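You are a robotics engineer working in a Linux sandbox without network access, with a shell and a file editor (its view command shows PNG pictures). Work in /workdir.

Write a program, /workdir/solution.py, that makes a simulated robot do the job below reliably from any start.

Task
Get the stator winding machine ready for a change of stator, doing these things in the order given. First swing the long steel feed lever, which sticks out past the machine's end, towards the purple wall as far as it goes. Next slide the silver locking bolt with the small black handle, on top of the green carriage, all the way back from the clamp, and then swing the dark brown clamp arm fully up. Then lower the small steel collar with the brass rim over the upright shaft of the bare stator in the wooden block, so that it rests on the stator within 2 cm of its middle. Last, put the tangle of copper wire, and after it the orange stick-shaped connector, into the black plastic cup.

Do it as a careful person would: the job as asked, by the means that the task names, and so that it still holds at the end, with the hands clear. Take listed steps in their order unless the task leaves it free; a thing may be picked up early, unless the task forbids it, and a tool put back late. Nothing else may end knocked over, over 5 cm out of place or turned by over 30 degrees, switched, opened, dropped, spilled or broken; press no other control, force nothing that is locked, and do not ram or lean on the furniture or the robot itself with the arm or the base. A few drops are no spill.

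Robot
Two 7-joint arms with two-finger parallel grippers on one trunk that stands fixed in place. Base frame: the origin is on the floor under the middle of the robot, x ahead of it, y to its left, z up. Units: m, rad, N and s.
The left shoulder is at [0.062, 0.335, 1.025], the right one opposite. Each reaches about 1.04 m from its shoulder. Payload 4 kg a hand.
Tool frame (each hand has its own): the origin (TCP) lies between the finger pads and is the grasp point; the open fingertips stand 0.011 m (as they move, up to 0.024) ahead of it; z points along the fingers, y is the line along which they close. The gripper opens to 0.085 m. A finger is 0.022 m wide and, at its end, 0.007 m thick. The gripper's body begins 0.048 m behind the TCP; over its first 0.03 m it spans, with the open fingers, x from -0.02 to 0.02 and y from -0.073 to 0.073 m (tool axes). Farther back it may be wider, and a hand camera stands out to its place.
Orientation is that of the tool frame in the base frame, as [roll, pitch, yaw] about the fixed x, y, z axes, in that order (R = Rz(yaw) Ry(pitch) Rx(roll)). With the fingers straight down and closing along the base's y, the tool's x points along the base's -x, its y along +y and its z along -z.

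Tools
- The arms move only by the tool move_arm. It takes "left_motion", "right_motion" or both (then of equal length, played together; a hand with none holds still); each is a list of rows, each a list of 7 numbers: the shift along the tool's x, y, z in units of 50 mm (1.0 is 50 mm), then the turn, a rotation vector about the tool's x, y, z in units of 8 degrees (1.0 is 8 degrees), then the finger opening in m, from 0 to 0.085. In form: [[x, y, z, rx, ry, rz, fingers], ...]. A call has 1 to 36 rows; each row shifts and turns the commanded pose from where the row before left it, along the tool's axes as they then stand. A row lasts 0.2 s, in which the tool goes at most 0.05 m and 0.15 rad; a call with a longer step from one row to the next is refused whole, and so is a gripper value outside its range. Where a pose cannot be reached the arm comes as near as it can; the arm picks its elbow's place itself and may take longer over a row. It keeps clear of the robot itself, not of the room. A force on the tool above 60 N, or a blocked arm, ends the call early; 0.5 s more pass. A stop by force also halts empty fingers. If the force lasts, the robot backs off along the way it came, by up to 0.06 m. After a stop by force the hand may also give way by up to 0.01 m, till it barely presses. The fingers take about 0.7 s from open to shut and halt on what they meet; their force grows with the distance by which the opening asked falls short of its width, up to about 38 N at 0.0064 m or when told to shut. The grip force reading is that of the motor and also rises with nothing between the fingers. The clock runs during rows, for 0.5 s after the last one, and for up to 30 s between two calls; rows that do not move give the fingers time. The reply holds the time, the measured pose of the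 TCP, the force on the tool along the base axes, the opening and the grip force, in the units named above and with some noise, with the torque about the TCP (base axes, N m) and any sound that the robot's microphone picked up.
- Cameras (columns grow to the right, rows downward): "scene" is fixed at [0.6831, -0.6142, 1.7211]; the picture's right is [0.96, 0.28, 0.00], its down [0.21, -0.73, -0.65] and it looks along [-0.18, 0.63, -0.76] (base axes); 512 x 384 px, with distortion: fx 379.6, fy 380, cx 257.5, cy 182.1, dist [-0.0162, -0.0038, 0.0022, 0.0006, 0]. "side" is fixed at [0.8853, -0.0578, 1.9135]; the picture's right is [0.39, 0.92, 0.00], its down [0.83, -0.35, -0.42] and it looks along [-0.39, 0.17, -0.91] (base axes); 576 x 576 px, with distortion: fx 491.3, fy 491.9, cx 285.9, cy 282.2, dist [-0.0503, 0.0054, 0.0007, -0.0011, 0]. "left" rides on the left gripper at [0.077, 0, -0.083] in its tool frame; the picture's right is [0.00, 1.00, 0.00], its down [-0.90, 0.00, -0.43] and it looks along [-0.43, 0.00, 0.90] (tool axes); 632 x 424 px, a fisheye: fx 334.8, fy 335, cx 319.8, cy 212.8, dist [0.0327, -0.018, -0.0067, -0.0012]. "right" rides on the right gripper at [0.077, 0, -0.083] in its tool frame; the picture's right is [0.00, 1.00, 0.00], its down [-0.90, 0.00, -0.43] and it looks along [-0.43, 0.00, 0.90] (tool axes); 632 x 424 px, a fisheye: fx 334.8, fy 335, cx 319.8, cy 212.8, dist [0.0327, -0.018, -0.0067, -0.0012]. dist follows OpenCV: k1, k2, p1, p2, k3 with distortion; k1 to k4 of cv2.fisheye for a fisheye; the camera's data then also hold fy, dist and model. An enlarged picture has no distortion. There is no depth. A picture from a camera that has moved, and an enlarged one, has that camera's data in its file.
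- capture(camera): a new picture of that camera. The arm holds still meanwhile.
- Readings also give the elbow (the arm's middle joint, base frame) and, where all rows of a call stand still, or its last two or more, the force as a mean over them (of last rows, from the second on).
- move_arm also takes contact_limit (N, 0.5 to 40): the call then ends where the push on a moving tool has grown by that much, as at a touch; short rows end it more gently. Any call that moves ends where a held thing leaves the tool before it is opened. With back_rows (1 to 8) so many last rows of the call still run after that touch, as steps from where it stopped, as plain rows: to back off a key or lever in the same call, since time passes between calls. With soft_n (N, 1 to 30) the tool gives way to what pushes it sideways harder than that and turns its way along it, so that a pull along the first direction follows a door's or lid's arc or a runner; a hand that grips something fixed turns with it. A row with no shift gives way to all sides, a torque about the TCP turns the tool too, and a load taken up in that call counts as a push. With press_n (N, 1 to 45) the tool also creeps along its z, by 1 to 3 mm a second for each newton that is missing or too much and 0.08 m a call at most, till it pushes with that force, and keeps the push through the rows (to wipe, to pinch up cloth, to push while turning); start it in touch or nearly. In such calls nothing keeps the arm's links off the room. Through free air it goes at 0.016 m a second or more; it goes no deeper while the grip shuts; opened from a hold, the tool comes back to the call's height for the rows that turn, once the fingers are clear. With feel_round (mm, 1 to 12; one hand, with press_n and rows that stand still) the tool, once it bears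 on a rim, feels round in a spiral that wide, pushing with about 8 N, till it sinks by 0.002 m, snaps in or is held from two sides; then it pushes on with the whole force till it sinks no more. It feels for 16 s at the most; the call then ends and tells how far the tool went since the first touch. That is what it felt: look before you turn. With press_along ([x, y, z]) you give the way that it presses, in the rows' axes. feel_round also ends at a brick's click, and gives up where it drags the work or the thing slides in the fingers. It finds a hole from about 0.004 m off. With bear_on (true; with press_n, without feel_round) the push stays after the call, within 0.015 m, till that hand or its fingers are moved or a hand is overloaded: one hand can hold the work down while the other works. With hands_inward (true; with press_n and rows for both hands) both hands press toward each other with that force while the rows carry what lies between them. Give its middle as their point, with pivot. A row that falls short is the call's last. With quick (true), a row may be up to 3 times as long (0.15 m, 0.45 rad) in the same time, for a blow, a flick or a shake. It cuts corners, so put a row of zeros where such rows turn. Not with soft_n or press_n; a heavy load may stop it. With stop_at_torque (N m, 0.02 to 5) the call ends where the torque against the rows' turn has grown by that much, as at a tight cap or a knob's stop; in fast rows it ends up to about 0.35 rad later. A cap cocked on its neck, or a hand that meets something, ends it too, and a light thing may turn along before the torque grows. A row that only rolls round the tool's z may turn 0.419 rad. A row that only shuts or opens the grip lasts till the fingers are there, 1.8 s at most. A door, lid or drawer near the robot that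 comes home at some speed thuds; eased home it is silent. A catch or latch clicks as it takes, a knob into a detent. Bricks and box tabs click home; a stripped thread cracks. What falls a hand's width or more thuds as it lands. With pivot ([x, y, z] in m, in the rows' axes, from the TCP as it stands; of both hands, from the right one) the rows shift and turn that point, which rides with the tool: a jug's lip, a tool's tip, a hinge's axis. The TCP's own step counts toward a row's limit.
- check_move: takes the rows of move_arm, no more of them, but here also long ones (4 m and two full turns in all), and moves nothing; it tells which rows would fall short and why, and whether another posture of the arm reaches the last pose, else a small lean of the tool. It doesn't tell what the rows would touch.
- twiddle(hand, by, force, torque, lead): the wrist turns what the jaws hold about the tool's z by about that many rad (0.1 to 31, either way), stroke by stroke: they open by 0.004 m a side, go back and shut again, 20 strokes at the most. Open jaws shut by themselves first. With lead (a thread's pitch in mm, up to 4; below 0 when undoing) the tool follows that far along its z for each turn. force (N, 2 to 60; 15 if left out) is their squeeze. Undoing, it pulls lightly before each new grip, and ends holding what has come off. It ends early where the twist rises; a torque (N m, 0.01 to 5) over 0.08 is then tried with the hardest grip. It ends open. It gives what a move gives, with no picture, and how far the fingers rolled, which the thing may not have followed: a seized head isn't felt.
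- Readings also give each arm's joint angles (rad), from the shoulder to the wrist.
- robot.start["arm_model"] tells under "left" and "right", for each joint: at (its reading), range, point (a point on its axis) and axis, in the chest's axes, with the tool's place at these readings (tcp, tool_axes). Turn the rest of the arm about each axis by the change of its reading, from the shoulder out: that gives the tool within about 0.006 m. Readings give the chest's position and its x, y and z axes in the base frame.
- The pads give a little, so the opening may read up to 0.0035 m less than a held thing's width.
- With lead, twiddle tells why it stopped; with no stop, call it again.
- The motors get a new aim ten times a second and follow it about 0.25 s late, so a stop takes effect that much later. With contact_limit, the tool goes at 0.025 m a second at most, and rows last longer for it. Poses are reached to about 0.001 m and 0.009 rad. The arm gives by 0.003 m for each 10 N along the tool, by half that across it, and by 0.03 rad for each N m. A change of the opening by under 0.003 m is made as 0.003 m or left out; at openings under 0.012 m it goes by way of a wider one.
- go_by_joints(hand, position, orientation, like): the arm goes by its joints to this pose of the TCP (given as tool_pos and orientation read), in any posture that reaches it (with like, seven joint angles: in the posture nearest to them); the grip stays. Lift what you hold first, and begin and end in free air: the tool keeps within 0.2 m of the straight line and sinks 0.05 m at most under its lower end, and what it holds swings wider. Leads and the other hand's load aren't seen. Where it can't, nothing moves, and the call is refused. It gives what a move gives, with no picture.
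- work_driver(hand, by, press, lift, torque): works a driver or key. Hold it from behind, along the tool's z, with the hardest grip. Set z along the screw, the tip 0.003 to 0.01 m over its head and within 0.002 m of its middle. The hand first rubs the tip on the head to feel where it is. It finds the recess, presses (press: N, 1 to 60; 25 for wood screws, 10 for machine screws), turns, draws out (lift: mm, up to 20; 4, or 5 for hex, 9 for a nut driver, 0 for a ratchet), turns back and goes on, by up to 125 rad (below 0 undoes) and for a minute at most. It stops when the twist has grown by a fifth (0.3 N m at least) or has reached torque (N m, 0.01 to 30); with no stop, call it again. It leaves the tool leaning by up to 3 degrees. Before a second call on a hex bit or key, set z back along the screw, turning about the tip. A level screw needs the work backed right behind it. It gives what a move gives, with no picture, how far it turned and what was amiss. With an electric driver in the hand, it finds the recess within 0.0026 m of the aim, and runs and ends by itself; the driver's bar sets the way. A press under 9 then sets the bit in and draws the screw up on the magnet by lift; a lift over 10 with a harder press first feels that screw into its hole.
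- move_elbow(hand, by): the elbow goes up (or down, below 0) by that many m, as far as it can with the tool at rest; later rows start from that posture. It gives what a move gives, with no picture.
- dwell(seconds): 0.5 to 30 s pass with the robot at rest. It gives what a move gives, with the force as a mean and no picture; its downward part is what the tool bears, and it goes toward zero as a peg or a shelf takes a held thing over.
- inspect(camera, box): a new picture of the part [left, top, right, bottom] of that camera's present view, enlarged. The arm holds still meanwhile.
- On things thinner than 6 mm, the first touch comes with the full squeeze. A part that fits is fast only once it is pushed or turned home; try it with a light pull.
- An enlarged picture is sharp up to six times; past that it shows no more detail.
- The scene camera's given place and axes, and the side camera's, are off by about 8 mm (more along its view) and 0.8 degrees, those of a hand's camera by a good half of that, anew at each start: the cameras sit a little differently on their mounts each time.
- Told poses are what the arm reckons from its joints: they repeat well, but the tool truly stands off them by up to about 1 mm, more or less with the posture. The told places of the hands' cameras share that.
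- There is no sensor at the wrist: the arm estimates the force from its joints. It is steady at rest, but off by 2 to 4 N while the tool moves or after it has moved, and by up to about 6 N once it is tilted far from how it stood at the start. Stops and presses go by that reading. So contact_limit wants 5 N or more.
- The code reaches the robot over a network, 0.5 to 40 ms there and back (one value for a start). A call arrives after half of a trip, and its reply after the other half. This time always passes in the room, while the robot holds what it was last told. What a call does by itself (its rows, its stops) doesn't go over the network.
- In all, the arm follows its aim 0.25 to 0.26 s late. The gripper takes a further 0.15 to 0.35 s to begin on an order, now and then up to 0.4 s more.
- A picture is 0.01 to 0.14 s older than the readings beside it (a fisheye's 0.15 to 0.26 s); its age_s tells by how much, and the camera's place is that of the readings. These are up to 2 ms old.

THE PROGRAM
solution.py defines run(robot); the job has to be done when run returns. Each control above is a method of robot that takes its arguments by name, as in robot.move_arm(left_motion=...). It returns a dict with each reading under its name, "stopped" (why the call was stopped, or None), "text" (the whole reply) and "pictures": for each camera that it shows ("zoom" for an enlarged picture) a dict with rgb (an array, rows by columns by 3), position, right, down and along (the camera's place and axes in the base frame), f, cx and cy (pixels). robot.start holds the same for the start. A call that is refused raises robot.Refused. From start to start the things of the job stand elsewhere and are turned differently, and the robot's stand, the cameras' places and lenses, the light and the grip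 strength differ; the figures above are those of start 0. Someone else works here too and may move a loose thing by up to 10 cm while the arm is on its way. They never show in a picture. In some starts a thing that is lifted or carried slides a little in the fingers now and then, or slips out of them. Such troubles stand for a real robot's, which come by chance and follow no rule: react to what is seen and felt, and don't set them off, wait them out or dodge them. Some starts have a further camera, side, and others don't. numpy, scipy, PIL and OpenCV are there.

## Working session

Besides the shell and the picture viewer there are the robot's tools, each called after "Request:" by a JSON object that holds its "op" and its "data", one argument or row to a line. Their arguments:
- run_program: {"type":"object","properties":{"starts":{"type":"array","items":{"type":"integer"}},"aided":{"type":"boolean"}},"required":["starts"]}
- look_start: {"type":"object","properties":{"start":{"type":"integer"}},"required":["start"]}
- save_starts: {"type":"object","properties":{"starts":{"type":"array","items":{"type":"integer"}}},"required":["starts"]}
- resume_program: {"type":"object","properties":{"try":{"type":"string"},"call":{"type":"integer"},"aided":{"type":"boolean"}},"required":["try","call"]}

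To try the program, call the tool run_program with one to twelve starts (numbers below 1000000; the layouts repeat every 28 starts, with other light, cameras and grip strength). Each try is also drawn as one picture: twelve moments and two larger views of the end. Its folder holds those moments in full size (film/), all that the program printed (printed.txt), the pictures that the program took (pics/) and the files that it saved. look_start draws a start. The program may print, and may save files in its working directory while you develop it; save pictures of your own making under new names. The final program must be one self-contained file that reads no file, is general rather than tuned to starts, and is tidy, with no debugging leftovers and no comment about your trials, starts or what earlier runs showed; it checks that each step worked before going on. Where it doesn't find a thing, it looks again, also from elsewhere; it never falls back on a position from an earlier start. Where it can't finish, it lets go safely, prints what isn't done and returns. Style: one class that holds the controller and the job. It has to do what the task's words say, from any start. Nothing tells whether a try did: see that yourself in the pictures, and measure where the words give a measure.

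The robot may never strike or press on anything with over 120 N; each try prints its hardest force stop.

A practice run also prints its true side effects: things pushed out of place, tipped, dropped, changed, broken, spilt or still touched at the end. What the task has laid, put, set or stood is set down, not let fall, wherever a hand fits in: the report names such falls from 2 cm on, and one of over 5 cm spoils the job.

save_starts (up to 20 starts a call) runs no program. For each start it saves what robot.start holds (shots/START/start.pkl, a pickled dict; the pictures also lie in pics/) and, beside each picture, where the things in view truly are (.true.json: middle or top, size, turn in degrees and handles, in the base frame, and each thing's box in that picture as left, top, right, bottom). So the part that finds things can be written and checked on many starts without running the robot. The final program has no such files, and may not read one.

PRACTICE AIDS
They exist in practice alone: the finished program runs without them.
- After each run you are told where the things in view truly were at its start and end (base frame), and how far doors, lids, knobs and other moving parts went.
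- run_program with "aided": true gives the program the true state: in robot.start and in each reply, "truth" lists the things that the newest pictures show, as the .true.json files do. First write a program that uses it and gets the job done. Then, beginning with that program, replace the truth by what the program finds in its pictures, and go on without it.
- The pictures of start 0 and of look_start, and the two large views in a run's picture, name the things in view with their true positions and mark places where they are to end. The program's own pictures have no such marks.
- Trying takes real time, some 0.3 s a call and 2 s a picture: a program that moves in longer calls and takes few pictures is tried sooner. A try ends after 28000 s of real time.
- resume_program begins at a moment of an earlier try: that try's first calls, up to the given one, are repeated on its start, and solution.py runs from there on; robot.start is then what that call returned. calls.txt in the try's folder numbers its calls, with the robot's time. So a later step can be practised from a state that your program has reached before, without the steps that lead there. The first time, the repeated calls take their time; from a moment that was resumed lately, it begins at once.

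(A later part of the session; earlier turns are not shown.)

```bash
cd /workdir; cat p_plan.py p_move.py
```

```text
    # ----- The model of the workplace -----

    def to_base(self, points):
        return np.asarray(points, float) @ self.machine.axes.T + self.machine.origin

    def to_machine(self, points):
        return (points - self.machine.origin) @ self.machine.axes

    def moving_rods(self):
        """The lever, the bolt and the clamp as they stand now, as rods in the machine frame."""
        way = level(self.machine.lever)
        peg = BOLT_PEG - [self.machine.bolt, 0, 0]
        knob = clamp_peg(self.machine.clamp)
        hinge = np.array([CLAMP_HINGE[0], BOLT_PEG[1], CLAMP_HINGE[2]])
        return {"lever": [(0.06 * way + LEVER_HEIGHT * UP, LEVER_LENGTH * way + LEVER_HEIGHT * UP, LEVER_WIDTH / 2)],
                "bolt": [(peg - 0.015 * UP, peg + 0.006 * UP, 0.005),
                         (peg + [0, 0, -0.024], peg + [0.08, 0, -0.024], 0.007)],
                "clamp": [(knob - [0, 0.03, 0], knob, PEG_WIDTH / 2),
                          (hinge, hinge + 1.15 * (knob - CLAMP_HINGE), 0.009)]}

    def free_space(self, points, spare=(), sink=0.0):
        """How far points (base frame) are from everything known, but for the things to spare.
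        The bed is taken to lie lower by sink."""
        local = self.to_machine(points)
        gaps = [block_distance(local, bounds) for bounds in FIXED_BLOCKS]
        gaps += [rod_distance(local, *rod) for rod in FIXED_RODS]
        gaps += [rod_distance(local, *rod) for name, rods in self.moving_rods().items()
                 if name not in spare for rod in rods]
        gaps.append(block_distance(local, BED + ((-BED_HEIGHT, 0.0),)) + sink)
        if "stator" not in self.things:
            gaps.append(block_distance(local, ((-0.32, 0.45), (-0.25, 0.35), (0.0, SHAFT_TOP + 0.015))))
        for name, thing in self.things.items():
            if name in spare:
                continue
            if name == "stator":
                half = STAND_SIZE / 2
                gaps.append(block_distance((points - thing.place - half[2] * UP) @ turn(thing.heading * UP),
                                           np.stack([-half, half], 1)))
                gaps.append(drum_distance(points, thing.place + STAND_SIZE[2] * UP,
                                          STATOR_FACE + 0.004 - STAND_SIZE[2], (STATOR_RADIUS,) * 2))
                gaps.append(drum_distance(points, thing.place, SHAFT_TOP, (SHAFT_RADIUS,) * 2))
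            elif name == "cup":
                gaps.append(drum_distance(points, thing.place, CUP_HEIGHT, (CUP_FOOT_RADIUS, CUP_RADIUS - 0.001), 0.002))
            elif name == "collar":
                gaps.append(drum_distance(points, thing.place - COLLAR_HEIGHT / 2 * UP, COLLAR_HEIGHT,
                                          (RIM_RADIUS, COLLAR_RADIUS)))
        return np.min(gaps, 0)

    def clearance(self, poses, opening, spare=(), load=None):
        """The least gap between the hand (and its load, as balls) and its surroundings at poses."""
        balls = hand_balls(opening) if load is None else np.vstack([hand_balls(opening), load])
        points = poses[..., None, :3] + balls[:, :3] @ np.swapaxes(axes_of(poses), -1, -2)
        may_touch = (balls[:, 3] < 0.005) | (np.arange(len(balls)) >= len(hand_balls(opening)))
        return (self.free_space(points, spare, 0.007 * may_touch) - balls[:, 3]).min(-1)

    def in_sight(self, cameras, points):
        """Whether nothing known hides points from cameras (cameras by points)."""
        probes = points[:, None] + unit(cameras[:, None] - points)[:, :, None] * np.geomspace(0.022, 0.22, 11)[:, None]
        return (self.free_space(probes) > 0.002).all(-1)

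    def reach(self, hand, poses):
        """What the arm has to spare at poses, in metres; below zero they are out of its reach."""
        arm = self.arms[hand]
        along = axes_of(poses)[..., 2]
        span = poses[..., :3] - arm.wrist * along - arm.shoulder
        length, out = np.linalg.norm(span, axis=-1), np.linalg.norm(span[..., :2], axis=-1)
        bend = np.arccos(np.clip((length ** 2 + arm.fore ** 2 - arm.upper ** 2) / (2 * length * arm.fore), -1, 1))
        slope = np.arctan2(span[..., 2], out) - bend
        forearm = level(bearing(span)) * np.cos(slope)[..., None] + np.sin(slope)[..., None] * UP
        wrist_bend = np.arccos(np.clip((forearm * along).sum(-1), -1, 1))
        roll = np.abs(poses[..., 5] - bearing(span))
        elbow_out = out - arm.fore * np.cos(slope)
        return np.min([arm.upper + arm.fore - 0.008 - length, elbow_out - 0.04,
                       0.25 * (arm.bend_limit - 0.04 - wrist_bend), 0.1 * (2.5 - roll)], 0)

    def route(self, hand, goal, opening, spare=(), load=None):
        """A short path with good clearance from where the hand is to a goal."""
        start, shoulder = self.aim[hand], self.arms[hand].shoulder
        ends = np.array([start, goal])
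        inward = -level(bearing(ends[:, :3] - shoulder))
        aside = level(bearing(goal - start) + np.pi / 2)
        options = [[start, goal]]
        for height, pull, swerve in grid((0.0, 0.13, 0.17, 0.22, 0.27, 0.32), (0, 0.05, 0.12), (0, -0.08, 0.08)):
            rise = np.maximum(self.machine.origin[2] + height - ends[:, 2:3], 0)
            first, last = shifted(ends, rise * UP + pull * inward)
            options.append([start, first, shifted((first + last) / 2, swerve * aside), last, goal])
        options.sort(key=lambda stops: np.linalg.norm(np.diff(stops, axis=0)[:, :3], axis=1).sum())
        at_ends = self.clearance(ends, opening, spare, load) - 0.002
        stretch = min(0.0, self.reach(hand, ends).min()) - 0.002
        best, best_lack = None, np.inf
        for stops in options:
            path = between(stops)
            if self.reach(hand, path).min() < stretch:
                continue
            from_ends = np.linalg.norm(path[:, None, :3] - ends[:, :3], axis=-1)
            wanted = np.minimum(0.025, (at_ends + 0.2 * from_ends).min(1))
            gaps = self.clearance(path, opening, spare, load)
            lack = (wanted - gaps).max()
            if lack <= 0:
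                return stops[1:]
            if lack < best_lack and gaps.min() > min(0.004, at_ends.min()):
                best, best_lack = stops[1:], lack
        return best

    def choose(self, hand, ways, merits, openings, spare, load=None, enough=0.007):
        """The best of several ways (each a row of poses), by their merit, reach and clearance."""
        reach = self.reach(hand, ways).min(1)
        roll = np.abs(ways[:, 0, 5] - bearing(ways[:, 0, :3] - self.arms[hand].shoulder))
        merits = merits + 0.15 * np.minimum(reach, 0.025) - 0.0004 * roll
        openings = np.broadcast_to(openings, merits.shape)
        order = [k for k in np.argsort(-merits) if reach[k] > 0]
        best = None
        for first in range(0, len(order), 60):
            batch = np.array(order[first:first + 60])
            if best and merits[batch[0]] + enough <= best.merit:
                break
            for opening in np.unique(openings[batch]):
                picked = batch[openings[batch] == opening]
                gaps = np.full(len(picked), enough)
                for stage in range(ways.shape[1]):
                    alive = (gaps > 0) & (merits[picked] + gaps > (best.merit if best else -1))
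                    picked, gaps = picked[alive], gaps[alive]
                    if len(picked):
                        gaps = np.minimum(gaps, self.clearance(ways[picked, stage], opening, spare, load))
                for k, gap in zip(picked, gaps):
                    if gap > 0 and (not best or merits[k] + gap > best.merit):
                        best = SimpleNamespace(hand=hand, way=ways[k], opening=opening, merit=merits[k] + gap,
                                               gap=gap, pull=None)
        return best

    def body_of(self, name):
        """A small loose thing as three balls (base frame): x, y, z and radius."""
        thing = self.things[name]
        along, radius = BODIES[name]
        way = UP if name == "collar" else level(thing.heading)
        return np.column_stack([thing.place + np.outer(along, way), np.full(3, radius)])

    def room_of(self, name, shifts):
        """The gap between a small loose thing and all but the bed, if it were shifted."""
        body = self.body_of(name)
        return (self.free_space(body[:, :3] + shifts[..., None, :], (name,), 1.0) - body[:, 3]).min(-1)

    def plan_grasp(self, hand, name, shunned):
        """The best way for a hand to take a thing: poses from the grip back to free air."""
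        thing, top = self.things[name], 2 * KINDS[name].middle
        tilts, floors, slides = np.arange(-20, 76, 5), (0.0015,), (0,)
        if name == "collar":
            liked_tilt, tilts, headings = 0.62, tilts[tilts >= 0], np.arange(0, 360, 10)
            floors = RIM_HEIGHT + np.array([0.002, 0.006, 0.01])
        elif name == "wire":
            liked_tilt, headings = 0.15, grid((0, 90, 180, 270), (0, -10, 10, -20, 20)).sum(1)
        else:
            liked_tilt, headings = 0.2, grid((0, 180), (0, -8, 8)).sum(1)
            slides = (0, 0.008, -0.008, -0.016, -0.022)
        heading, tilt, floor, slide, retreat = grid(thing.heading + np.radians(headings), np.radians(tilts),
                                                    floors, slides, range(len(RETREATS))).T
        askew = np.abs(np.sin(heading - thing.heading)) * (name != "collar")
        width = {"collar": 2 * COLLAR_RADIUS + askew, "connector": 2 * CONNECTOR_RADIUS + 0.022 * askew,
                 "wire": WIRE_SIZE[0] * askew + WIRE_SIZE[1] * np.sqrt(1 - askew ** 2)}[name]
        axes = leaning(heading, tilt)
        places = (thing.place - top / 2 * UP + pad_stance(axes, width.min(), floor, top)
                  + (slide * np.cos(heading - thing.heading))[:, None] * level(thing.heading))
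        shifts = retreating(heading, retreat)
        room = self.room_of(name, shifts)
        scrape = np.maximum(np.minimum(room[:, :1], 0.006) - room, 0).max(1)
        merits = (-0.006 * np.abs(tilt - liked_tilt) - 0.4 * (width - width.min()) - 0.15 * np.abs(slide)
                  - 0.0004 * retreat - 0.4 * (floor - min(floors)) - 2 * scrape)
        ways = shifted(pose_of(places, axes)[:, None], shifts)
        return self.choose(hand, ways, merits - 0.008 * repeats(ways[:, 0], shunned),
                           np.round((width + 0.011) / 0.002) * 0.002, (name,))

    def plan_drag(self, hand, name, shunned):
        """The best way for a hand's shut fingers to draw a flat thing over the bed to where there is more room."""
        thing, top = self.things[name], 2 * KINDS[name].middle
        foot = thing.place - top / 2 * UP
        angle, length = grid(np.radians(np.arange(0, 360, 15)), (0, 0.012, 0.02, 0.03, 0.045, 0.06, 0.08)).T
        pulls = length[:, None] * level(angle)
        on_the_way = self.room_of(name, pulls[:, None] * np.linspace(0, 1, 9)[:, None])
        width = WIRE_SIZE[1] if name == "wire" else top
        axes = leaning(*grid((thing.heading, thing.heading + np.pi), (0.1, 0.4)).T)
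        grips = pose_of(foot + pad_stance(axes, width, np.full(4, 0.0015), top), axes)
        grips = shifted(grips, pulls[:, None])
        room = np.where(self.reach(hand, grips) > 0, self.clearance(grips, width + 0.011, (name,)), -1).max(1)
        inside = -block_distance(self.to_machine(thing.place + pulls), BED + ((-1, 1),))
        gains = np.minimum(room, 0.008) - 0.06 * length
        gains[(on_the_way.min(1) < min(on_the_way[0, 0], 0.002) - 0.001) | (inside < min(inside[0], 0.02))] = -1
        picks = [k for k in np.argsort(-gains)[:4] if gains[k] > max(gains[0] + 0.001, -0.015)]
        if not picks:
            return None
        pick, heading, tilt, slide, retreat = grid(picks, thing.heading + np.radians(np.arange(0, 360, 15)),
                                                   np.radians(np.arange(0, 76, 15)),
                                                   (0, -0.018, 0.018) if name == "connector" else (0,), (0, 2, 3, 4)).T
        axes, pull = leaning(heading, tilt), pulls[pick.astype(int), None]
        places = foot + pad_stance(axes, 0, np.full(len(axes), top), top + 0.001) + slide[:, None] * level(thing.heading)
        shifts = np.hstack([pull * [[1], [0.5]], pull + 0.01 * UP, retreating(heading, retreat)])
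        merits = gains[pick.astype(int)] - 0.004 * tilt - 0.1 * np.abs(slide) - 0.0004 * retreat
        ways = shifted(pose_of(places, axes)[:, None], shifts)
        plan = self.choose(hand, ways, merits - 0.008 * repeats(ways[:, 3], shunned), 0.0, (name,))
        if plan:
            plan.pull, plan.way = plan.way[0, :3] - plan.way[3, :3], plan.way[3:]
        return plan

    def hold_on(self, name, hand, pose, width):
        """How a thing lies in a hand that grips it at a pose: its middle and its balls in the tool frame."""
        axes, balls = axes_of(pose), self.body_of(name)
        balls[:, :3] = (balls[:, :3] - pose[:3]) @ axes * [1, 0, 1]
        return SimpleNamespace(name=name, hand=hand, width=width, axes=axes, balls=balls,
                               centre=(self.things[name].place - pose[:3]) @ axes * [1, 0, 1])

    def plan_take(self, name, shunned):
        """The best grip of either hand that also serves to deliver the thing; or a drag, if that grip is cramped."""
        grips = [plan for plan in (self.plan_grasp(hand, name, shunned) for hand in HANDS) if plan]
        deliver = self.plan_seat if name == "collar" else self.plan_drop
        for plan in grips:
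            delivery = deliver(self.hold_on(name, plan.hand, plan.way[0], plan.opening - 0.011))
            plan.merit += min(delivery.merit - 0.007, 0) if delivery else -0.03
        plans = grips
        if name != "collar" and not any(plan.gap > 0.003 and plan.merit > 0 for plan in grips):
            plans = [plan for plan in (self.plan_drag(hand, name, shunned) for hand in HANDS) if plan] or grips
        return max(plans, key=lambda plan: plan.merit, default=None)

    def plan_seat(self, held):
        """The best way to bring the held collar down the shaft: poses from its seat to over the shaft."""
        axes = turn(np.radians(np.arange(0, 360, 10))[:, None] * UP) @ held.axes
        seats = pose_of(self.things["stator"].place + (HUB_TOP + COLLAR_HEIGHT / 2) * UP - axes @ held.centre, axes)
        ways = shifted(seats[:, None], np.outer([0, 0.03, 0.06, SHAFT_TOP - HUB_TOP + 0.02], UP))
        room = np.min([self.reach(held.hand, shifted(ways[:, -1], step * level(ways[:, -1, 5]))) for step in (-0.03, 0.03)], 0)
        return self.choose(held.hand, ways, 0.15 * np.minimum(room, 0.02), 0.04, (held.name,))

    def plan_drop(self, held):
        """The best way to lay the held thing in the cup: poses from the cup's floor to over its rim."""
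        cup, long = self.things["cup"].place, held.name == "connector"
        spots = np.vstack([np.zeros(3), (0.005 if long else 0.012) * level(np.arange(6) * np.pi / 3)])
        yaw, pitch, roll, spot, over = grid(np.radians(np.arange(0, 360, 15)), np.radians(np.arange(-48, 49, 12)),
                                            np.radians([0, -15, 15]), range(len(spots)), (0.002, 0.02)).T
        way = held.axes[:, 1]
        axes = turn(yaw[:, None] * UP) @ turn(pitch[:, None] * way) @ turn(roll[:, None] * np.cross(UP, way)) @ held.axes
        balls = np.vstack([held.balls, hand_balls(held.width + 0.01)[:12]])
        lowest = ((balls[:, :3] @ np.swapaxes(axes, 1, 2))[..., 2] - balls[:, 3]).min(1)
        middle = axes @ held.balls[1, :3]
        places = cup + spots[spot.astype(int)] - middle * [1, 1, 0]
        places[:, 2] += CUP_FLOOR + long * WIRE_SIZE[2] + over - lowest
        fall = (places + middle)[:, 2] - cup[2] - CUP_FLOOR
        ways = shifted(pose_of(places, axes)[:, None], np.outer([0, 0.02, 0.045, 0.07], UP))
        merits = -0.2 * fall - 0.001 * (np.abs(roll) + np.abs(pitch)) - 0.0003 * (spot > 0)
        return self.choose(held.hand, ways, merits, held.width + 0.01, (held.name,), held.balls)

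    # ----- Moving -----

    def measured(self, hand):
        axes = Rotation.from_euler("xyz", self.state[f"{hand}_orientation"]).as_matrix()
        pose = pose_of(np.array(self.state[f"{hand}_tool_pos"]), axes)
        out = bearing(pose[:3] - self.arms[hand].shoulder)
        pose[5] = out + wrap(pose[5] - out)
        return pose

    def move(self, hand, stops, step=0.035, pushing=False, **options):
        """Take a hand through poses, and tell whether nothing stopped it. With pushing, the next
        move starts from the pose asked for and not from the one reached."""
        path = between([self.aim[hand], *stops], step, 0.44 if options.get("quick") else 0.1)
        axes = axes_of(path)
        shifts = np.einsum("ni,nij->nj", np.diff(path[:, :3], axis=0), axes[:-1])
        turns = Rotation.from_matrix(np.swapaxes(axes[:-1], 1, 2) @ axes[1:]).as_rotvec()
        rows = np.column_stack([shifts / ROW_SHIFT, turns / ROW_TURN, np.full(len(shifts), self.grip[hand])])
        for part in np.array_split(rows, -(-len(rows) // MOST_ROWS)):
            self.state = self.robot.move_arm(**{f"{hand}_motion": part.tolist()}, **options)
            if self.state["stopped"]:
                break
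        reached = self.measured(hand)
        arrived = not self.state["stopped"] and (pushing or np.linalg.norm((reached - path[-1]) * POSE_WEIGHTS) < 0.008)
        self.aim[hand] = path[-1] if pushing and arrived else reached
        return arrived

    def change_posture(self, hand, goal, posture):
        """Take a hand to a pose by its joints, with the arm as near to a posture as may be."""
        try:
            self.state = self.robot.go_by_joints(
                hand=hand, position=goal[:3].tolist(), like=posture,
                orientation=Rotation.from_matrix(axes_of(goal)).as_euler("xyz").tolist())
        except self.robot.Refused:
            return False
        self.aim[hand] = self.measured(hand)
        return not self.state["stopped"]

    def fingers(self, hand, opening):
        """Set the fingers and tell the opening that they come to."""
        self.grip[hand] = float(np.clip(opening, 0, FULL_OPEN))
        self.state = self.robot.move_arm(**{f"{hand}_motion": [[0] * 6 + [self.grip[hand]]] * 3})
        return self.state[f"{hand}_opening"]

    def bulk(self, hand):
        """A hand's opening, and its load as balls."""
        return (self.held.width, self.held.balls) if self.held and self.held.hand == hand else (self.grip[hand], None)

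    def travel(self, hand, goal, spare=()):
        """Take a hand to a pose through free air."""
        opening, load = self.bulk(hand)
        stops = self.route(hand, goal, opening, spare, load)
        return stops is not None and self.move(hand, stops, step=0.035 if load is None else 0.025)

    def rest_pose(self, hand):
        """A pose high up and as far to the side as the room allows."""
        shoulder = self.arms[hand].shoulder
        outward = np.sign(shoulder[1]) * np.radians(np.arange(20, -21, -5))
        poses = pose_of(shoulder + 0.45 * level(outward) + 0.18 * UP, leaning(outward, 0.15))
        return poses[np.argmax(np.minimum(self.clearance(poses, FULL_OPEN), 0.07))]

    def rest(self, hand):
        if np.linalg.norm(self.aim[hand][:3] - self.rest_pose(hand)[:3]) > 0.01:
            self.travel(hand, self.rest_pose(hand))

    def make_room(self, hand):
        """Take the other hand out of this one's way."""
        self.rest(HANDS[1 - HANDS.index(hand)])

    # ----- Looking -----

    def view_in(self, reply, hand):
        view = view_of(reply["pictures"][hand], self.measured(hand), self.state[f"{hand}_opening"])
        seat_view(view, self.mount[hand])
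        return view

    def snap(self, hand):
        """A settled picture from a hand's camera."""
        self.state = self.robot.dwell(seconds=0.5)
        return self.view_in(self.robot.capture(camera=hand), hand)

    def vantages(self, hand, target, count, distances, spread):
        """Well spread poses from which a hand's camera has a clear sight of a point or, with a spread,
        of all the places that far around it."""
        out = bearing(target - self.arms[hand].shoulder)
        swing, tilts = (75, (10, 30, 50, 65, 80)) if spread else (45, (10, 25, 40, 55))
        heading, tilt, spin, distance = grid(out + np.radians(np.arange(-swing, swing + 1, 15)), np.radians(tilts),
                                             np.radians([-50, 0, 50]), distances).T
        axes = leaning(heading, tilt, spin)
        poses = pose_of(target - distance[:, None] * (axes @ CLEAR_SIGHT) - axes @ CAMERA_PLACE, axes)
        poses = poses[self.reach(hand, poses) > 0.01]
        poses = poses[self.clearance(poses, self.grip[hand]) > 0.03]
        if not len(poses):
            return []
        cameras = poses[:, :3] + axes_of(poses) @ CAMERA_PLACE
        places = target + spread * grid(np.linspace(-1, 1, 7), np.linspace(-1, 1, 7), (0,)) if spread else target[None]
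        sights = self.in_sight(cameras, places)
        marks = np.column_stack([unit(cameras - target), 0.5 * poses[:, 5]])
        cost = 2 * np.linalg.norm(cameras - target, axis=1)
        liking, wanted, chosen = -np.linalg.norm(marks - marks.mean(0), axis=1), np.ones(len(places)), []
        while len(chosen) < count:
            news = sights @ wanted
            chosen.append(np.argmax(liking - cost + 2 * news / (news.max() + 1e-9)))
            wanted[sights[chosen[-1]]] *= 0.3
            liking = np.linalg.norm(marks[:, None] - marks[chosen], axis=-1).min(1)
        return min(itertools.permutations(poses[np.unique(chosen)]),
                   key=lambda way: np.linalg.norm(np.diff([self.aim[hand], *way], axis=0) * POSE_WEIGHTS, axis=1).sum())

    def look(self, hand, target, count, distances=(0.3, 0.36, 0.42), spread=0.0):
        """Pictures of a point from several sides."""
        self.make_room(hand)
        poses = self.vantages(hand, target, count, distances, spread)
        return [self.snap(hand) for pose in poses if self.travel(hand, pose)] or [self.snap(hand)]
```

```bash
cd /workdir; cat p_dev.py job.py summ.py build.py env.py
```

```text
import pickle, traceback, time, sys
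import builtins
LOG = open('log.txt', 'w')
def log(*a): builtins.print(*a, file=LOG, flush=True)
def print(*a): log(*a); builtins.print(*a)
np.set_printoptions(suppress=True, precision=4, linewidth=200)
KEY = {'stator': 'wooden stator stand', 'cup': 'fan canopy', 'collar': 'shaft spacer collar', 'wire': 'copper wire wad', 'connector': 'orange lead connector'}


class Spy:
    def __init__(s, robot):
        s._r = robot; s.start = robot.start; s.Refused = robot.Refused; s.truth = {}; s.last = None; s.n = 0
        s.note(robot.start.get('truth'))
    def note(s, t):
        if isinstance(t, dict): t = t.get('things')
        s.last = t
        for x in t or []: s.truth[x['name']] = x
    def __getattr__(s, name):
        def call(**kw):
            try: r = getattr(s._r, name)(**kw)
            except s.Refused as e: log('REFUSED', name, e); raise
            s.n += 1
            if name == 'capture': s.note(r.get('truth'))
            if name in ('move_arm', 'go_by_joints'):
                h = kw.get('hand') or ('left' if 'left_motion' in kw else 'right')
                odd = [k for k in r if ' ' in k and 'joint' not in k and 'chest' not in k and 'mean force' not in k and 'stop' not in k]
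                log(f"  [{s.n}] t{r['time_s']:.0f} {h[0]} n{len(kw.get(h + '_motion', []))} {r[h + '_tool_pos']} F{r[h + '_ft_force']} o{r[h + '_opening']} g{r[h + '_gripper_force']} q{np.round(r[h + '_joint angles'], 1).tolist()}",
                      str(r['stopped'] or '')[:75], r.get('heard') or '', odd or '')
            elif r.get('heard'): log(f"  [{s.n}] {name}", r.get('heard'))
            return r
        return call


def brief(x):
    if isinstance(x, SimpleNamespace):
        if hasattr(x, 'merit'): return f"<{x.hand} {np.round(x.way[0], 3).tolist()} o{x.opening:.3f} gap{x.gap * 1e3:.1f} m{x.merit * 1e3:.1f} pull{x.pull}>"
        if hasattr(x, 'quality'): return f"<{x.place} h{np.degrees(x.heading):.0f} q{x.quality:.2f}>"
    if isinstance(x, tuple): return ' '.join(map(brief, x))
    if isinstance(x, float): return f'{x:.4f}'
    if isinstance(x, np.ndarray) and x.ndim > 1: return 'ok'
    return str(x)


class Dev(StatorChange):
    views = []
    def snap(self, hand):
        v = super().snap(hand); self.views.append(v)
        f = sys._getframe(1); tags = []
        while f and len(tags) < 4:
            if f.f_code.co_name[0] != '<' and f.f_code.co_name != 'traced': tags.append(f.f_code.co_name + (':' + f.f_locals['name'] if isinstance(f.f_locals.get('name'), str) else ''))
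            f = f.f_back
        v.hand = hand; v.tag = tags; v.truth = self.robot.last; v.call = self.robot.n; v.held = self.held.name if self.held else None
        log(f"  [{self.robot.n}] snap {len(self.views) - 1} {hand} {tags[:3]}")
        return v
    def told(self, name):
        t = self.robot.truth.get(KEY.get(name)) or self.robot.truth.get({'lever': 'feed lever', 'bolt': 'clamp locking bolt', 'clamp': 'shaft clamp'}.get(name))
        if not t: return ''
        if name not in KEY: return f"TRUE {t['now']}"
        e = f" err{((self.things[name].place - t['centre']) * 1000).round(1)}" if name in self.things else ''
        return f"TRUE {t['centre']} yaw{t['yaw']} tilt{t['tilt']}{e}"
    def dump(self):
        pickle.dump(dict(views=[{k: x for k, x in vars(v).items() if k not in ('rgb', 'features', 'tints')} for v in self.views], mount=self.mount, machine=vars(self.machine),
                         start={k: x for k, x in self.robot.start.items() if k != 'pictures'}), open('meta.pkl', 'wb'))


def trace(fn):
    def traced(self, *a, **kw):
        r = getattr(StatorChange, fn)(self, *a, **kw)
        name = next((x for x in a if isinstance(x, str) and x not in HANDS), '')
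        if fn == 'fit_thing' and len(a[0]) > 1: return r
        log('*', fn, name, brief(r), brief(self.things.get(name, '')) if fn == 'find' else '', self.told(name) if fn in ('find', 'confirm', 'read_part') else '',
            (self.machine.origin, np.degrees(bearing(self.machine.axes[:, 0])).round(2)) if 'machine' in fn else '')
        return r
    setattr(Dev, fn, traced)
for fn in 'guess_machine fit_machine read_part find confirm fit_thing fit_rings plan_take watch drag take holding sight_shaft thread_collar seat_collar collar_is_on put_back straddle'.split(): trace(fn)


def run(robot):
    job = Dev(Spy(robot))
    t = time.process_time()
    try:
        job.run()
    except Exception:
        print(traceback.format_exc())
    log('cpu', time.process_time() - t)
    job.dump()
import os
exec(''.join(open(p+'.py').read() for p in ['p_head','p_see','p_init','p_plan','p_move','p_find']))
from data import *
from mont import mont
import env
from env import RUNS,origin,AX,crop,orth,cload
def log(*a):pass
def blank():
    J=StatorChange.__new__(StatorChange);J.machine=SimpleNamespace(lever=LEVER_IN,bolt=0.0,clamp=CLAMP_DOWN);J.things={};J.held=None;return J
def draw(v,shape,place,axes,X=None,size=0.1,n=240):
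    X=place if X is None else X
    im=crop(v,X,size,n);d=unit(X-v.place);a=unit(np.cross(v.axes[:,1],d));b=np.cross(d,a)
    for _,_,s in placed(shape,place,axes):
        P=s[:,:3]+s[:,6:]*unit(np.cross(s[:,:3]-v.place,s[:,3:6]));r=P-v.place;r=r*(np.linalg.norm(X-v.place)/(r@d))[:,None]
        for p in np.stack([r@a,r@b],1)/size*(n-1)+(n-1)/2:cv2.circle(im,tuple(np.round(p*16).astype(int).tolist()),12,(0,255,255),-1,cv2.LINE_AA,4)
    return im
import sys,glob,re
for d in sorted(sum((glob.glob(f'runs/{a}*') for a in sys.argv[1:]),[]),key=lambda d:(d[:8],int(d.split('start')[1]))):
    try:L=open(d+'/log.txt').read().split('\n')
    except Exception:continue
    o=[]
    for l in L:
        w=l.split()
        if not w:continue
        if w[0]=='*':
            f=w[1];q=re.search(r' q(-?\d\.\d\d)>',l)
            if f=='fit_machine':o.append('M'+w[2][1:4])
            elif f=='read_part':o.append(w[2][0].upper()+w[4][1:4])
            elif f=='find':o.append(w[2][:3]+(q[1][1:] if q and w[3]=='True' else '-NO'))
            elif f=='fit_thing':o.append('~'+q[1][1:])
            elif f=='confirm' and w[3]=='False':o.append('GONE')
            elif f=='straddle' and w[3]=='False':o.append('NOGRIP')
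            elif f=='plan_take':o.append('|'+w[2][:3]+w[3][1]);taps=0
            elif f=='drag':o.append('DRAG')
            elif f=='take':o.append('ok' if w[3]=='True' else 'no')
            elif f=='holding' and w[2]=='False':o.append('LOST')
            elif f=='fit_rings':o.append('r'+w[-1][1:4]);taps=0
            elif f=='thread_collar':o.append(f'taps{taps}'+('' if w[2]=='True' else 'FAIL'))
            elif f in('seat_collar','collar_is_on') and w[2]=='False':o.append('NOT'+f)
            elif f=='put_back':o.append('BACK')
        elif w[0][0]=='[':
            if 'force on the tool change' in l:taps=locals().get('taps',0)+1
            elif 'stopped' in l or 'ended' in l:o.append('!'+w[0]+('blocked' if 'blocked' in l else 'left' if 'left the' in l else l[l.index('stopped'):][:70]))
            if 'thud' in l:o.append('THUD'+w[0])
            if 'reach' in l:o.append('REACH'+w[0])
        elif w[0]!='cpu':o.append('<<'+l[:100]+'>>')
    print(d[5:],' '.join(o))
import sys,os
mode=sys.argv[1]
parts=['p_head','p_see','p_init','p_plan','p_move']+(['p_find'] if os.path.exists('p_find.py') else [])+['p_job']
src=''.join(open(p+'.py').read() for p in parts)
if mode=='final':src+='\n\ndef run(robot):\n    StatorChange(robot).run()\n'
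else:src+=f'\n\nMODE = {mode!r}\n'+open('p_dev.py').read()
compile(src,'solution.py','exec')
open(sys.argv[2] if len(sys.argv)>2 else 'solution.py','w').write(src)
import os,subprocess
exec(open('p_head.py').read()+open('p_see.py').read())
from data import *
from mont import mont
def crop(v,X,size=0.07,n=120):
    d=unit(X-v.place);a=unit(np.cross(v.axes[:,1],d));b=np.cross(d,a);g=np.linspace(-size/2,size/2,n)
    px=project(v,X+g[None,:,None]*a+g[:,None,None]*b).astype(np.float32)
    return cv2.remap(v.rgb[...,::-1].copy(),px[...,0],px[...,1],cv2.INTER_CUBIC)
RUNS=['009']+['010_start%d'%s for s in(1,3,4,5,6,7)]+['012_start%d'%s for s in(8,9,10)]
def origin(V):return np.array([v.T['feed lever']['pivot'] for v in V if 'feed lever' in v.T][0][:2]+[0.85])
AX=turn(np.pi/4*UP)
def cload(r):
    V,S=load(r);f=glob.glob(f'runs/{r}*')[0]+'/mount.pkl'
    if os.path.exists(f):M=pickle.load(open(f,'rb'))
    else:
        M={h:fit_mount([v for v in V if v.hand==h and v.tag[0] in('look','survey','swing_lever','work_handle:lever')]) for h in HANDS};pickle.dump(M,open(f,'wb'))
    for v in V:seat_view(v,M[v.hand])
    return V,S
def orth(views,w,ru,rv,res,gr=0.02,stat=np.median):
    a=np.arange(ru[0],ru[1],res);b=np.arange(rv[1],rv[0],-res);A,B=np.meshgrid(a,b);L=np.stack([A,B,A*0+w],-1);S=[]
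    for v,o in views:
        px=project(v,L@AX.T+o).astype(np.float32);S.append(cv2.remap(v.rgb[...,::-1].copy(),px[...,0],px[...,1],cv2.INTER_LINEAR))
    im=(255*(stat(S,0)/255)**0.8).astype(np.uint8)
    for g in np.arange(np.ceil(ru[0]/gr),ru[1]/gr):
        for h in np.arange(np.ceil(rv[0]/gr),rv[1]/gr):
            x=int(round((g*gr-ru[0])/res));y=int(round((rv[1]-h*gr)/res));m=g%5==0 and h%5==0
            cv2.circle(im,(x,y),2 if m else 1,(0,0,255) if m else (0,255,255),-1)
            if m:cv2.putText(im,'%d,%d'%(round(g*gr*1000),round(h*gr*1000)),(x+3,y-3),0,0.35,(255,255,255),1)
    return im
```

```bash
cd /workdir; grep -n "^\*\|held thing" runs/026_start16/log.txt | head -120 | cut -c1-230; cat data.py
```

```text
1:* guess_machine  0.4926336   (array([ 0.715, -0.08 ,  0.85 ]), np.float64(45.54))
25:* fit_machine  0.3272   (array([ 0.7177, -0.0825,  0.85  ]), np.float64(45.36))
26:* guess_machine  0.50133246   (array([ 0.82 , -0.155,  0.85 ]), np.float64(57.35))
49:* fit_machine  0.0360   (array([ 0.845 , -0.1475,  0.85  ]), np.float64(57.35))
50:* guess_machine  0.53022707   (array([ 0.715, -0.085,  0.85 ]), np.float64(45.5))
63:* fit_machine  0.3771   (array([ 0.717 , -0.0827,  0.85  ]), np.float64(45.09))
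64:* read_part lever 2.6529 0.4521  TRUE 56.0 
65:* find stator True <[0.5735 0.0642 0.85  ] h45 q0.41> TRUE [0.574, 0.065, 0.9] yaw45.0 tilt0 err[ -0.5  -0.8 -50. ] 
66:* find cup True <[0.6622 0.1891 0.85  ] h0 q0.36> TRUE [0.662, 0.189, 0.87] yaw-45.0 tilt0 err[  0.2   0.1 -20. ] 
67:* find collar True <[0.6989 0.1076 0.865 ] h0 q0.43> TRUE [0.701, 0.11, 0.865] yaw46.0 tilt0 err[-2.1 -2.4  0. ] 
68:* find connector True <[ 0.6113 -0.0946  0.8565] h45 q0.88> TRUE [0.609, -0.096, 0.856] yaw-45.0 tilt90 err[2.3 1.4 0.5] 
69:* find wire True <[0.7086 0.2582 0.8555] h47 q0.64> TRUE [0.707, 0.258, 0.855] yaw48.0 tilt0 err[1.6 0.2 0.5] 
74:* straddle lever True   
83:* read_part lever 3.6216 0.5140  TRUE -0.0 
89:* read_part bolt -0.0020 0.3952  TRUE 0.055 
90:* fit_machine  0.2418   (array([ 0.7195, -0.08  ,  0.85  ]), np.float64(45.27))
95:* straddle bolt True   
104:* read_part bolt 0.0560 0.4174  TRUE -0.0 
111:* straddle clamp True   
122:* read_part clamp 2.1642 0.2663  TRUE 115.0 
127:* read_part clamp 2.1380 0.2711  TRUE 115.0 
128:* plan_take collar <left [0.699, 0.113, 0.884, -0.0, -0.436, -1.571] o0.036 gap6.4 m8.2 pullNone>   
132:* fit_thing collar <[0.7008 0.1108 0.865 ] h0 q0.33>   
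133:* confirm collar True  TRUE [0.701, 0.11, 0.865] yaw46.0 tilt0 err[-0.2  0.8  0. ] 
134:* watch collar True   
138:* fit_thing collar <[0.7003 0.1108 0.865 ] h0 q0.23>   
139:* confirm collar False  TRUE [0.701, 0.11, 0.865] yaw46.0 tilt0 
141:* watch collar False   
142:* take collar False   
151:* find collar False  TRUE [0.701, 0.11, 0.865] yaw46.0 tilt0 
152:* find collar False  TRUE [0.701, 0.11, 0.865] yaw46.0 tilt0 
162:* find collar True <[0.6991 0.1087 0.865 ] h0 q0.59> TRUE [0.701, 0.11, 0.865] yaw46.0 tilt0 err[-1.9 -1.3  0. ] 
163:* plan_take collar <left [0.699, 0.113, 0.884, -0.0, -0.349, -1.571] o0.036 gap6.4 m7.7 pullNone>   
168:* fit_thing collar <[0.7004 0.111  0.865 ] h0 q0.26>   
169:* confirm collar True  TRUE [0.701, 0.11, 0.865] yaw46.0 tilt0 err[-0.6  1.   0. ] 
170:* watch collar True   
174:* fit_thing collar <[0.7008 0.1108 0.865 ] h0 q0.19>   
175:* confirm collar False  TRUE [0.701, 0.11, 0.865] yaw46.0 tilt0 
177:* watch collar False   
178:* take collar False   
187:* find collar True <[0.7008 0.1108 0.865 ] h0 q0.32> TRUE [0.701, 0.11, 0.865] yaw46.0 tilt0 err[-0.2  0.8  0. ] 
188:* plan_take collar <left [0.701, 0.115, 0.884, -0.0, -0.349, -1.571] o0.036 gap7.0 m8.2 pullNone>   
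192:* fit_thing collar <[0.7006 0.1112 0.865 ] h0 q0.28>   
193:* confirm collar True  TRUE [0.701, 0.11, 0.865] yaw46.0 tilt0 err[-0.4  1.2  0. ] 
194:* watch collar True   
198:* fit_thing collar <[0.6998 0.111  0.865 ] h0 q0.18>   
199:* confirm collar False  TRUE [0.701, 0.11, 0.865] yaw46.0 tilt0 
201:* watch collar False   
202:* take collar False   
211:* find collar True <[0.7004 0.111  0.865 ] h0 q0.31> TRUE [0.701, 0.11, 0.865] yaw46.0 tilt0 err[-0.6  1.   0. ] 
212:* plan_take collar <left [0.7, 0.115, 0.884, -0.0, -0.349, -1.571] o0.036 gap7.0 m8.2 pullNone>   
216:* fit_thing collar <[0.7006 0.111  0.865 ] h0 q0.29>   
217:* confirm collar True  TRUE [0.701, 0.11, 0.865] yaw46.0 tilt0 err[-0.4  1.   0. ] 
218:* watch collar True   
222:* fit_thing collar <[0.7006 0.111  0.865 ] h0 q0.19>   
223:* confirm collar False  TRUE [0.701, 0.11, 0.865] yaw46.0 tilt0 
225:* watch collar False   
226:* take collar False   
235:* find collar True <[0.7008 0.111  0.865 ] h0 q0.32> TRUE [0.701, 0.11, 0.865] yaw46.0 tilt0 err[-0.2  1.   0. ] 
236:* plan_take collar <left [0.701, 0.115, 0.884, -0.0, -0.349, -1.571] o0.036 gap7.0 m8.2 pullNone>   
240:* fit_thing collar <[0.7002 0.1112 0.865 ] h0 q0.31>   
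241:* confirm collar True  TRUE [0.701, 0.11, 0.865] yaw46.0 tilt0 err[-0.8  1.2  0. ] 
242:* watch collar True   
246:* fit_thing collar <[0.7002 0.1106 0.865 ] h0 q0.20>   
247:* confirm collar False  TRUE [0.701, 0.11, 0.865] yaw46.0 tilt0 
249:* watch collar False   
250:* take collar False   
259:* find collar False  TRUE [0.701, 0.11, 0.865] yaw46.0 tilt0 
260:* find collar True <[0.7012 0.1108 0.87  ] h0 q0.32> TRUE [0.701, 0.11, 0.865] yaw46.0 tilt0 err[0.2 0.8 5. ] 
261:* plan_take collar <left [0.7, 0.117, 0.889, 0.091, -0.516, -1.396] o0.036 gap7.0 m9.7 pullNone>   
265:* fit_thing collar <[0.7008 0.1106 0.87  ] h0 q0.33>   
266:* confirm collar True  TRUE [0.701, 0.11, 0.865] yaw46.0 tilt0 err[-0.2  0.6  5. ] 
267:* watch collar True   
271:* fit_thing collar <[0.7006 0.1106 0.87  ] h0 q0.28>   
272:* confirm collar True  TRUE [0.701, 0.11, 0.865] yaw46.0 tilt0 err[-0.4  0.6  5. ] 
273:* watch collar True   
277:* holding  True   
278:* take collar True   
283:* fit_rings  [0.5742 0.0657 1.0554] 0.6511   
284:* fit_rings  [0.5476 0.0792 1.0903] 0.1115   
285:* fit_rings  [0.5993 0.0483 1.09  ] 0.1478   
286:* sight_shaft  [ 0.5692  0.0696  1.0888  0.4529 -0.2697 -0.5223]   
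287:* holding  True   
303:* holding  True   
304:* thread_collar  True   
308:* seat_collar  True   
313:* fit_rings  [0.5739 0.0659 0.9931] 0.2296   
314:* collar_is_on  True   
315:* plan_take wire <left [0.707, 0.258, 0.877, 0.078, 0.039, 0.469] o0.042 gap6.6 m5.9 pullNone>   
319:* fit_thing wire <[0.7092 0.2585 0.8555] h45 q0.58>   
320:* confirm wire True  TRUE [0.707, 0.258, 0.855] yaw48.0 tilt0 err[2.2 0.5 0.5] 
321:* watch wire True   
325:* fit_thing wire <[0.7089 0.2593 0.8555] h40 q0.44>   
326:* confirm wire True  TRUE [0.707, 0.258, 0.855] yaw48.0 tilt0 err[1.9 1.3 0.5] 
327:* watch wire True   
331:* holding  True   
332:* take wire True   
334:* holding  True   
336:* fit_thing cup <[0.6633 0.1897 0.85  ] h0 q0.24>   
337:* confirm cup True  TRUE [0.662, 0.189, 0.87] yaw-45.0 tilt0 err[  1.3   0.7 -20. ] 
339:* holding  True   
346:* find wire False  TRUE [0.66, 0.188, 0.859] yaw14.0 tilt0 
354:* find wire False  TRUE [0.66, 0.188, 0.859] yaw14.0 tilt0 
355:* find wire False  TRUE [0.66, 0.188, 0.859] yaw14.0 tilt0 
365:* find wire True <[0.6625 0.1865 0.8555] h6 q0.63> TRUE [0.66, 0.188, 0.859] yaw14.0 tilt0 err[ 2.5 -1.5 -3.5] 
366:* plan_take connector <left [0.604, -0.1, 0.877, 0.558, 0.42, 0.646] o0.028 gap7.0 m5.5 pullNone>   
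371:* fit_thing connector <[ 0.6126 -0.0922  0.8565] h45 q0.50>   
372:* confirm connector True  TRUE [0.609, -0.096, 0.856] yaw-45.0 tilt90 err[3.6 3.8 0.5] 
373:* watch connector True   
377:* fit_thing connector <[ 0.6118 -0.093   0.8565] h45 q0.38>   
378:* confirm connector True  TRUE [0.609, -0.096, 0.856] yaw-45.0 tilt90 err[2.8 3.  0.5] 
379:* watch connector True   
383:* holding  True   
384:* take connector True   
386:* holding  True   
388:* fit_thing cup <[0.6624 0.1888 0.85  ] h0 q0.16>   
389:* confirm cup False  TRUE [0.662, 0.189, 0.87] yaw-45.0 tilt0 
397:* find cup False  TRUE [0.662, 0.189, 0.87] yaw-45.0 tilt0 
407:* find cup True <[0.6613 0.1866 0.85  ] h0 q0.39> TRUE [0.662, 0.189, 0.87] yaw-45.0 tilt0 err[ -0.7  -2.4 -20. ] 
408:  [395] t828 l n17 [0.5359, 0.3998, 1.1354] F[-2.4, 1.4, 2.3] o0.0 g32.7 q[-1.0, 0.7, -1.7, 1.3, 0.7, 1.6, -0.4] stopped in row 6 (left hand): the held thing left the tool; the commanded p thud 
import pickle,glob,cv2,numpy as np,sys
from types import SimpleNamespace
np.set_printoptions(suppress=True,precision=4,linewidth=200)
def load(run,rgb=True):
    d=glob.glob(f'runs/{run}*')[0];m=pickle.load(open(d+'/meta.pkl','rb'))
    F=sorted((f for f in glob.glob(d+'/pics/*.png') if '/000_' not in f),key=lambda f:int(f.split('/')[-1].split('_')[0]))
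    V=[]
    for v,f in zip(m['views'],F):
        v=SimpleNamespace(**v,file=f,features=None,tints=None)
        if rgb:v.rgb=cv2.imread(f)[...,::-1].copy()
        v.T={t['name']:t for t in v.truth or []};V.append(v)
    return V,m['start']
def story(run):
    V,_=load(run,False);last={}
    for k,v in enumerate(V):
        for n,t in v.T.items():
            p=np.array(t.get('centre',t.get('top')))
            if n in last and np.linalg.norm(p-last[n][0])>0.0015 and n in('fan canopy','shaft spacer collar','copper wire wad','orange lead connector','bare stator','spanner','wooden stator stand') and not(v.held or V[k-1].held):print(k,v.call,v.tag[:2],n,'(seen %d)'%last[n][1],np.round((p-last[n][0])*1000),p,t.get('yaw'),t.get('tilt'))
            last[n]=p,k
if __name__=='__main__':story(sys.argv[1])
```

```bash
cd /workdir; grep -n -A28 "thread_collar" runs/026_start14/log.txt | cut -c1-230 | head -50; grep -B6 -A3 "held thing" runs/026_start1[134]/log.txt | cut -c1-250
```

```text
187:* thread_collar  True   
188-  [175] t351 l n2 [0.498, 0.0724, 1.0124] F[0.5, -0.7, 0.5] o0.0231 g30.8 q[-0.0, 0.3, -0.3, 1.8, -0.6, 0.7, 1.4] stopped in row 2 (left hand): the force on the tool changed by as much as w  
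189-  [176] t353 l n3 [0.4978, 0.0724, 1.0123] F[0.0, -0.5, 0.0] o0.0455 g0.1 q[-0.0, 0.3, -0.3, 1.8, -0.6, 0.7, 1.4]   
190-  [177] t354 l n3 [0.4971, 0.0734, 1.1076] F[1.7, 0.3, 1.4] o0.0455 g0.1 q[-0.0, 0.2, -0.3, 1.6, -0.5, 1.0, 1.2]   
191-* seat_collar  True   
192-  [178] t357 l n10 [0.4666, 0.1353, 1.0784] F[0.7, -1.1, 1.6] o0.0455 g0.0 q[-0.1, 0.2, -0.2, 1.8, -0.7, 1.1, 0.8]   
193-  [180] snap 34 left ['look', 'collar_is_on', 'fit_collar']
194-* fit_rings  [0.502  0.0695 1.0018] 0.4048   
195-* collar_is_on  False   
196-  [181] t362 l n16 [0.5936, 0.0137, 1.0597] F[1.1, -1.8, 0.3] o0.0455 g0.2 q[0.8, 0.8, 0.2, 0.7, 0.4, 1.7, -0.7]   
197-  [183] snap 35 left ['look', 'whereabouts:collar', 'fit_collar']
198-  [184] t366 l n12 [0.6082, 0.178, 0.9959] F[1.3, -0.9, 0.5] o0.0455 g0.1 q[-0.2, 0.5, -0.3, 1.5, -0.4, 0.9, 0.4]   
199-  [186] snap 36 left ['look', 'whereabouts:collar', 'fit_collar']
200-  [187] t370 l n14 [0.6147, 0.2988, 0.9678] F[-0.1, -1.7, 0.7] o0.0455 g0.1 q[-0.8, 1.0, -0.8, 1.4, -0.5, 1.2, 2.0]   
201-  [189] snap 37 left ['look', 'whereabouts:collar', 'fit_collar']
202-  [190] t374 l n11 [0.6403, 0.1874, 0.996] F[-1.4, -0.5, 1.0] o0.0455 g0.1 q[-0.4, 0.8, -0.7, 1.2, -0.0, 1.1, 2.1]   
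203-  [192] snap 38 left ['look', 'whereabouts:collar', 'fit_collar']
204-* find collar False  TRUE [0.501, 0.063, 0.993] yaw-48.0 tilt0 
205-* find collar False  TRUE [0.501, 0.063, 0.993] yaw-48.0 tilt0 
206-  [193] t385 l n27 [0.4853, 0.4796, 1.2047] F[-0.4, -1.5, 0.4] o0.0455 g0.0 q[-0.4, 0.2, -0.0, 1.1, 0.0, 1.7, -0.0]   
207-  [194] t388 r n11 [0.5902, -0.0534, 1.0122] F[0.2, -1.6, -1.3] o0.0504 g0.1 q[-0.5, 0.7, -0.9, 1.7, -0.4, 0.4, 0.4]   
208-  [196] snap 39 right ['look', 'whereabouts:collar', 'fit_collar']
209-  [197] t392 r n10 [0.6516, 0.0218, 0.9946] F[0.7, 0.2, -1.4] o0.0504 g0.0 q[0.1, 1.0, -0.6, 0.7, -0.0, 1.3, 0.4]   
210-  [199] snap 40 right ['look', 'whereabouts:collar', 'fit_collar']
211-  [200] t395 r n10 [0.6348, 0.0203, 0.995] F[-0.1, -0.3, -1.1] o0.0504 g0.0 q[0.0, 0.8, -0.7, 1.1, 0.1, 1.1, 0.9]   
212-  [202] snap 41 right ['look', 'whereabouts:collar', 'fit_collar']
213-  [203] t400 r n18 [0.4978, 0.1787, 1.0133] F[-1.0, 0.2, -0.3] o0.0504 g0.0 q[1.3, 0.9, 0.1, 0.9, 0.8, 1.4, -0.9]   
214-  [205] snap 42 right ['look', 'whereabouts:collar', 'fit_collar']
215-* find collar False  TRUE [0.501, 0.063, 0.993] yaw-48.0 tilt0 
runs/026_start11/log.txt-  [94] snap 19 left ['watch:collar', 'take:collar', 'fit_collar']
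runs/026_start11/log.txt-* fit_thing collar <[0.6664 0.0967 0.865 ] h0 q0.61>   
runs/026_start11/log.txt-* confirm collar True  TRUE [0.665, 0.099, 0.865] yaw-45.0 tilt0 err[ 1.4 -2.3  0. ] 
runs/026_start11/log.txt-* watch collar True   
runs/026_start11/log.txt-  [95] t223 l n2 [0.6587, 0.0992, 0.8924] F[1.0, 0.8, 0.2] o0.0364 g0.1 q[0.4, 0.6, 0.1, 1.7, -0.1, 0.3, 0.1]   
runs/026_start11/log.txt-  [96] t224 l n3 [0.6598, 0.0987, 0.8938] F[0.9, 0.8, 0.2] o0.0232 g32.4 q[0.4, 0.6, 0.1, 1.7, -0.1, 0.3, 0.1]   
runs/026_start11/log.txt:  [97] t225 l n7 [0.66, 0.099, 0.9328] F[1.3, 1.1, -3.9] o0.0 g23.1 q[0.4, 0.6, 0.1, 1.6, -0.1, 0.5, 0.1] stopped in row 5 (left hand): the held thing left the tool; the commanded p  
runs/026_start11/log.txt-  [99] t228 l n3 [0.66, 0.0991, 0.9329] F[1.3, 1.5, -2.9] o0.05 g0.0 q[0.4, 0.6, 0.1, 1.6, -0.1, 0.5, 0.1]   
runs/026_start11/log.txt-* holding  False   
runs/026_start11/log.txt-* take collar False   
--
runs/026_start13/log.txt-  [94] snap 19 left ['watch:collar', 'take:collar', 'fit_collar']
runs/026_start13/log.txt-* fit_thing collar <[0.6742 0.08   0.865 ] h0 q0.66>   
runs/026_start13/log.txt-* confirm collar True  TRUE [0.675, 0.076, 0.865] yaw44.0 tilt0 err[-0.8  4.   0. ] 
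runs/026_start13/log.txt-* watch collar True   
runs/026_start13/log.txt-  [95] t221 l n2 [0.6731, 0.0865, 0.8837] F[0.2, 0.7, 0.6] o0.0355 g0.0 q[-0.1, 0.9, -0.5, 1.2, -0.2, 0.9, 1.3]   
runs/026_start13/log.txt-  [96] t223 l n3 [0.6731, 0.0865, 0.884] F[0.1, 0.3, 1.7] o0.0245 g33.8 q[-0.1, 0.9, -0.5, 1.2, -0.2, 0.9, 1.3]   
runs/026_start13/log.txt:  [97] t225 l n8 [0.6728, 0.0851, 0.9624] F[0.6, -0.8, -1.8] o0.0 g27.1 q[-0.1, 0.8, -0.5, 1.1, -0.2, 1.1, 1.2] stopped in row 8 (left hand): the held thing left the tool; the commanded p  
runs/026_start13/log.txt-  [99] t227 l n3 [0.6728, 0.0851, 0.9622] F[0.7, -1.1, -1.7] o0.05 g0.0 q[-0.1, 0.8, -0.5, 1.1, -0.2, 1.1, 1.2]   
runs/026_start13/log.txt-* holding  False   
runs/026_start13/log.txt-* take collar False   
--
runs/026_start14/log.txt-  [116] snap 25 left ['watch:collar', 'take:collar', 'fit_collar']
runs/026_start14/log.txt-* fit_thing collar <[0.6468 0.1028 0.865 ] h0 q0.65>   
runs/026_start14/log.txt-* confirm collar True  TRUE [0.648, 0.101, 0.865] yaw-31.0 tilt0 err[-1.2  1.8  0. ] 
runs/026_start14/log.txt-* watch collar True   
runs/026_start14/log.txt-  [117] t268 l n2 [0.6446, 0.1088, 0.8839] F[0.9, -1.5, 3.1] o0.0361 g0.1 q[-0.2, 0.8, -0.5, 1.5, -0.4, 0.6, 1.4]   
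runs/026_start14/log.txt-  [118] t270 l n3 [0.6446, 0.109, 0.884] F[0.6, -0.9, 3.3] o0.0249 g31.0 q[-0.2, 0.8, -0.5, 1.5, -0.4, 0.6, 1.4]   
runs/026_start14/log.txt:  [119] t272 l n8 [0.6443, 0.1097, 0.9646] F[1.5, -1.6, 1.0] o0.0 g24.3 q[-0.2, 0.7, -0.4, 1.4, -0.4, 0.8, 1.3] stopped in row 8 (left hand): the held thing left the tool; the commanded p  
runs/026_start14/log.txt-  [121] t275 l n3 [0.6443, 0.1098, 0.9646] F[1.5, -1.3, 0.9] o0.0495 g0.0 q[-0.2, 0.7, -0.4, 1.4, -0.4, 0.8, 1.3]   
runs/026_start14/log.txt-* holding  False   
runs/026_start14/log.txt-* take collar False   
```

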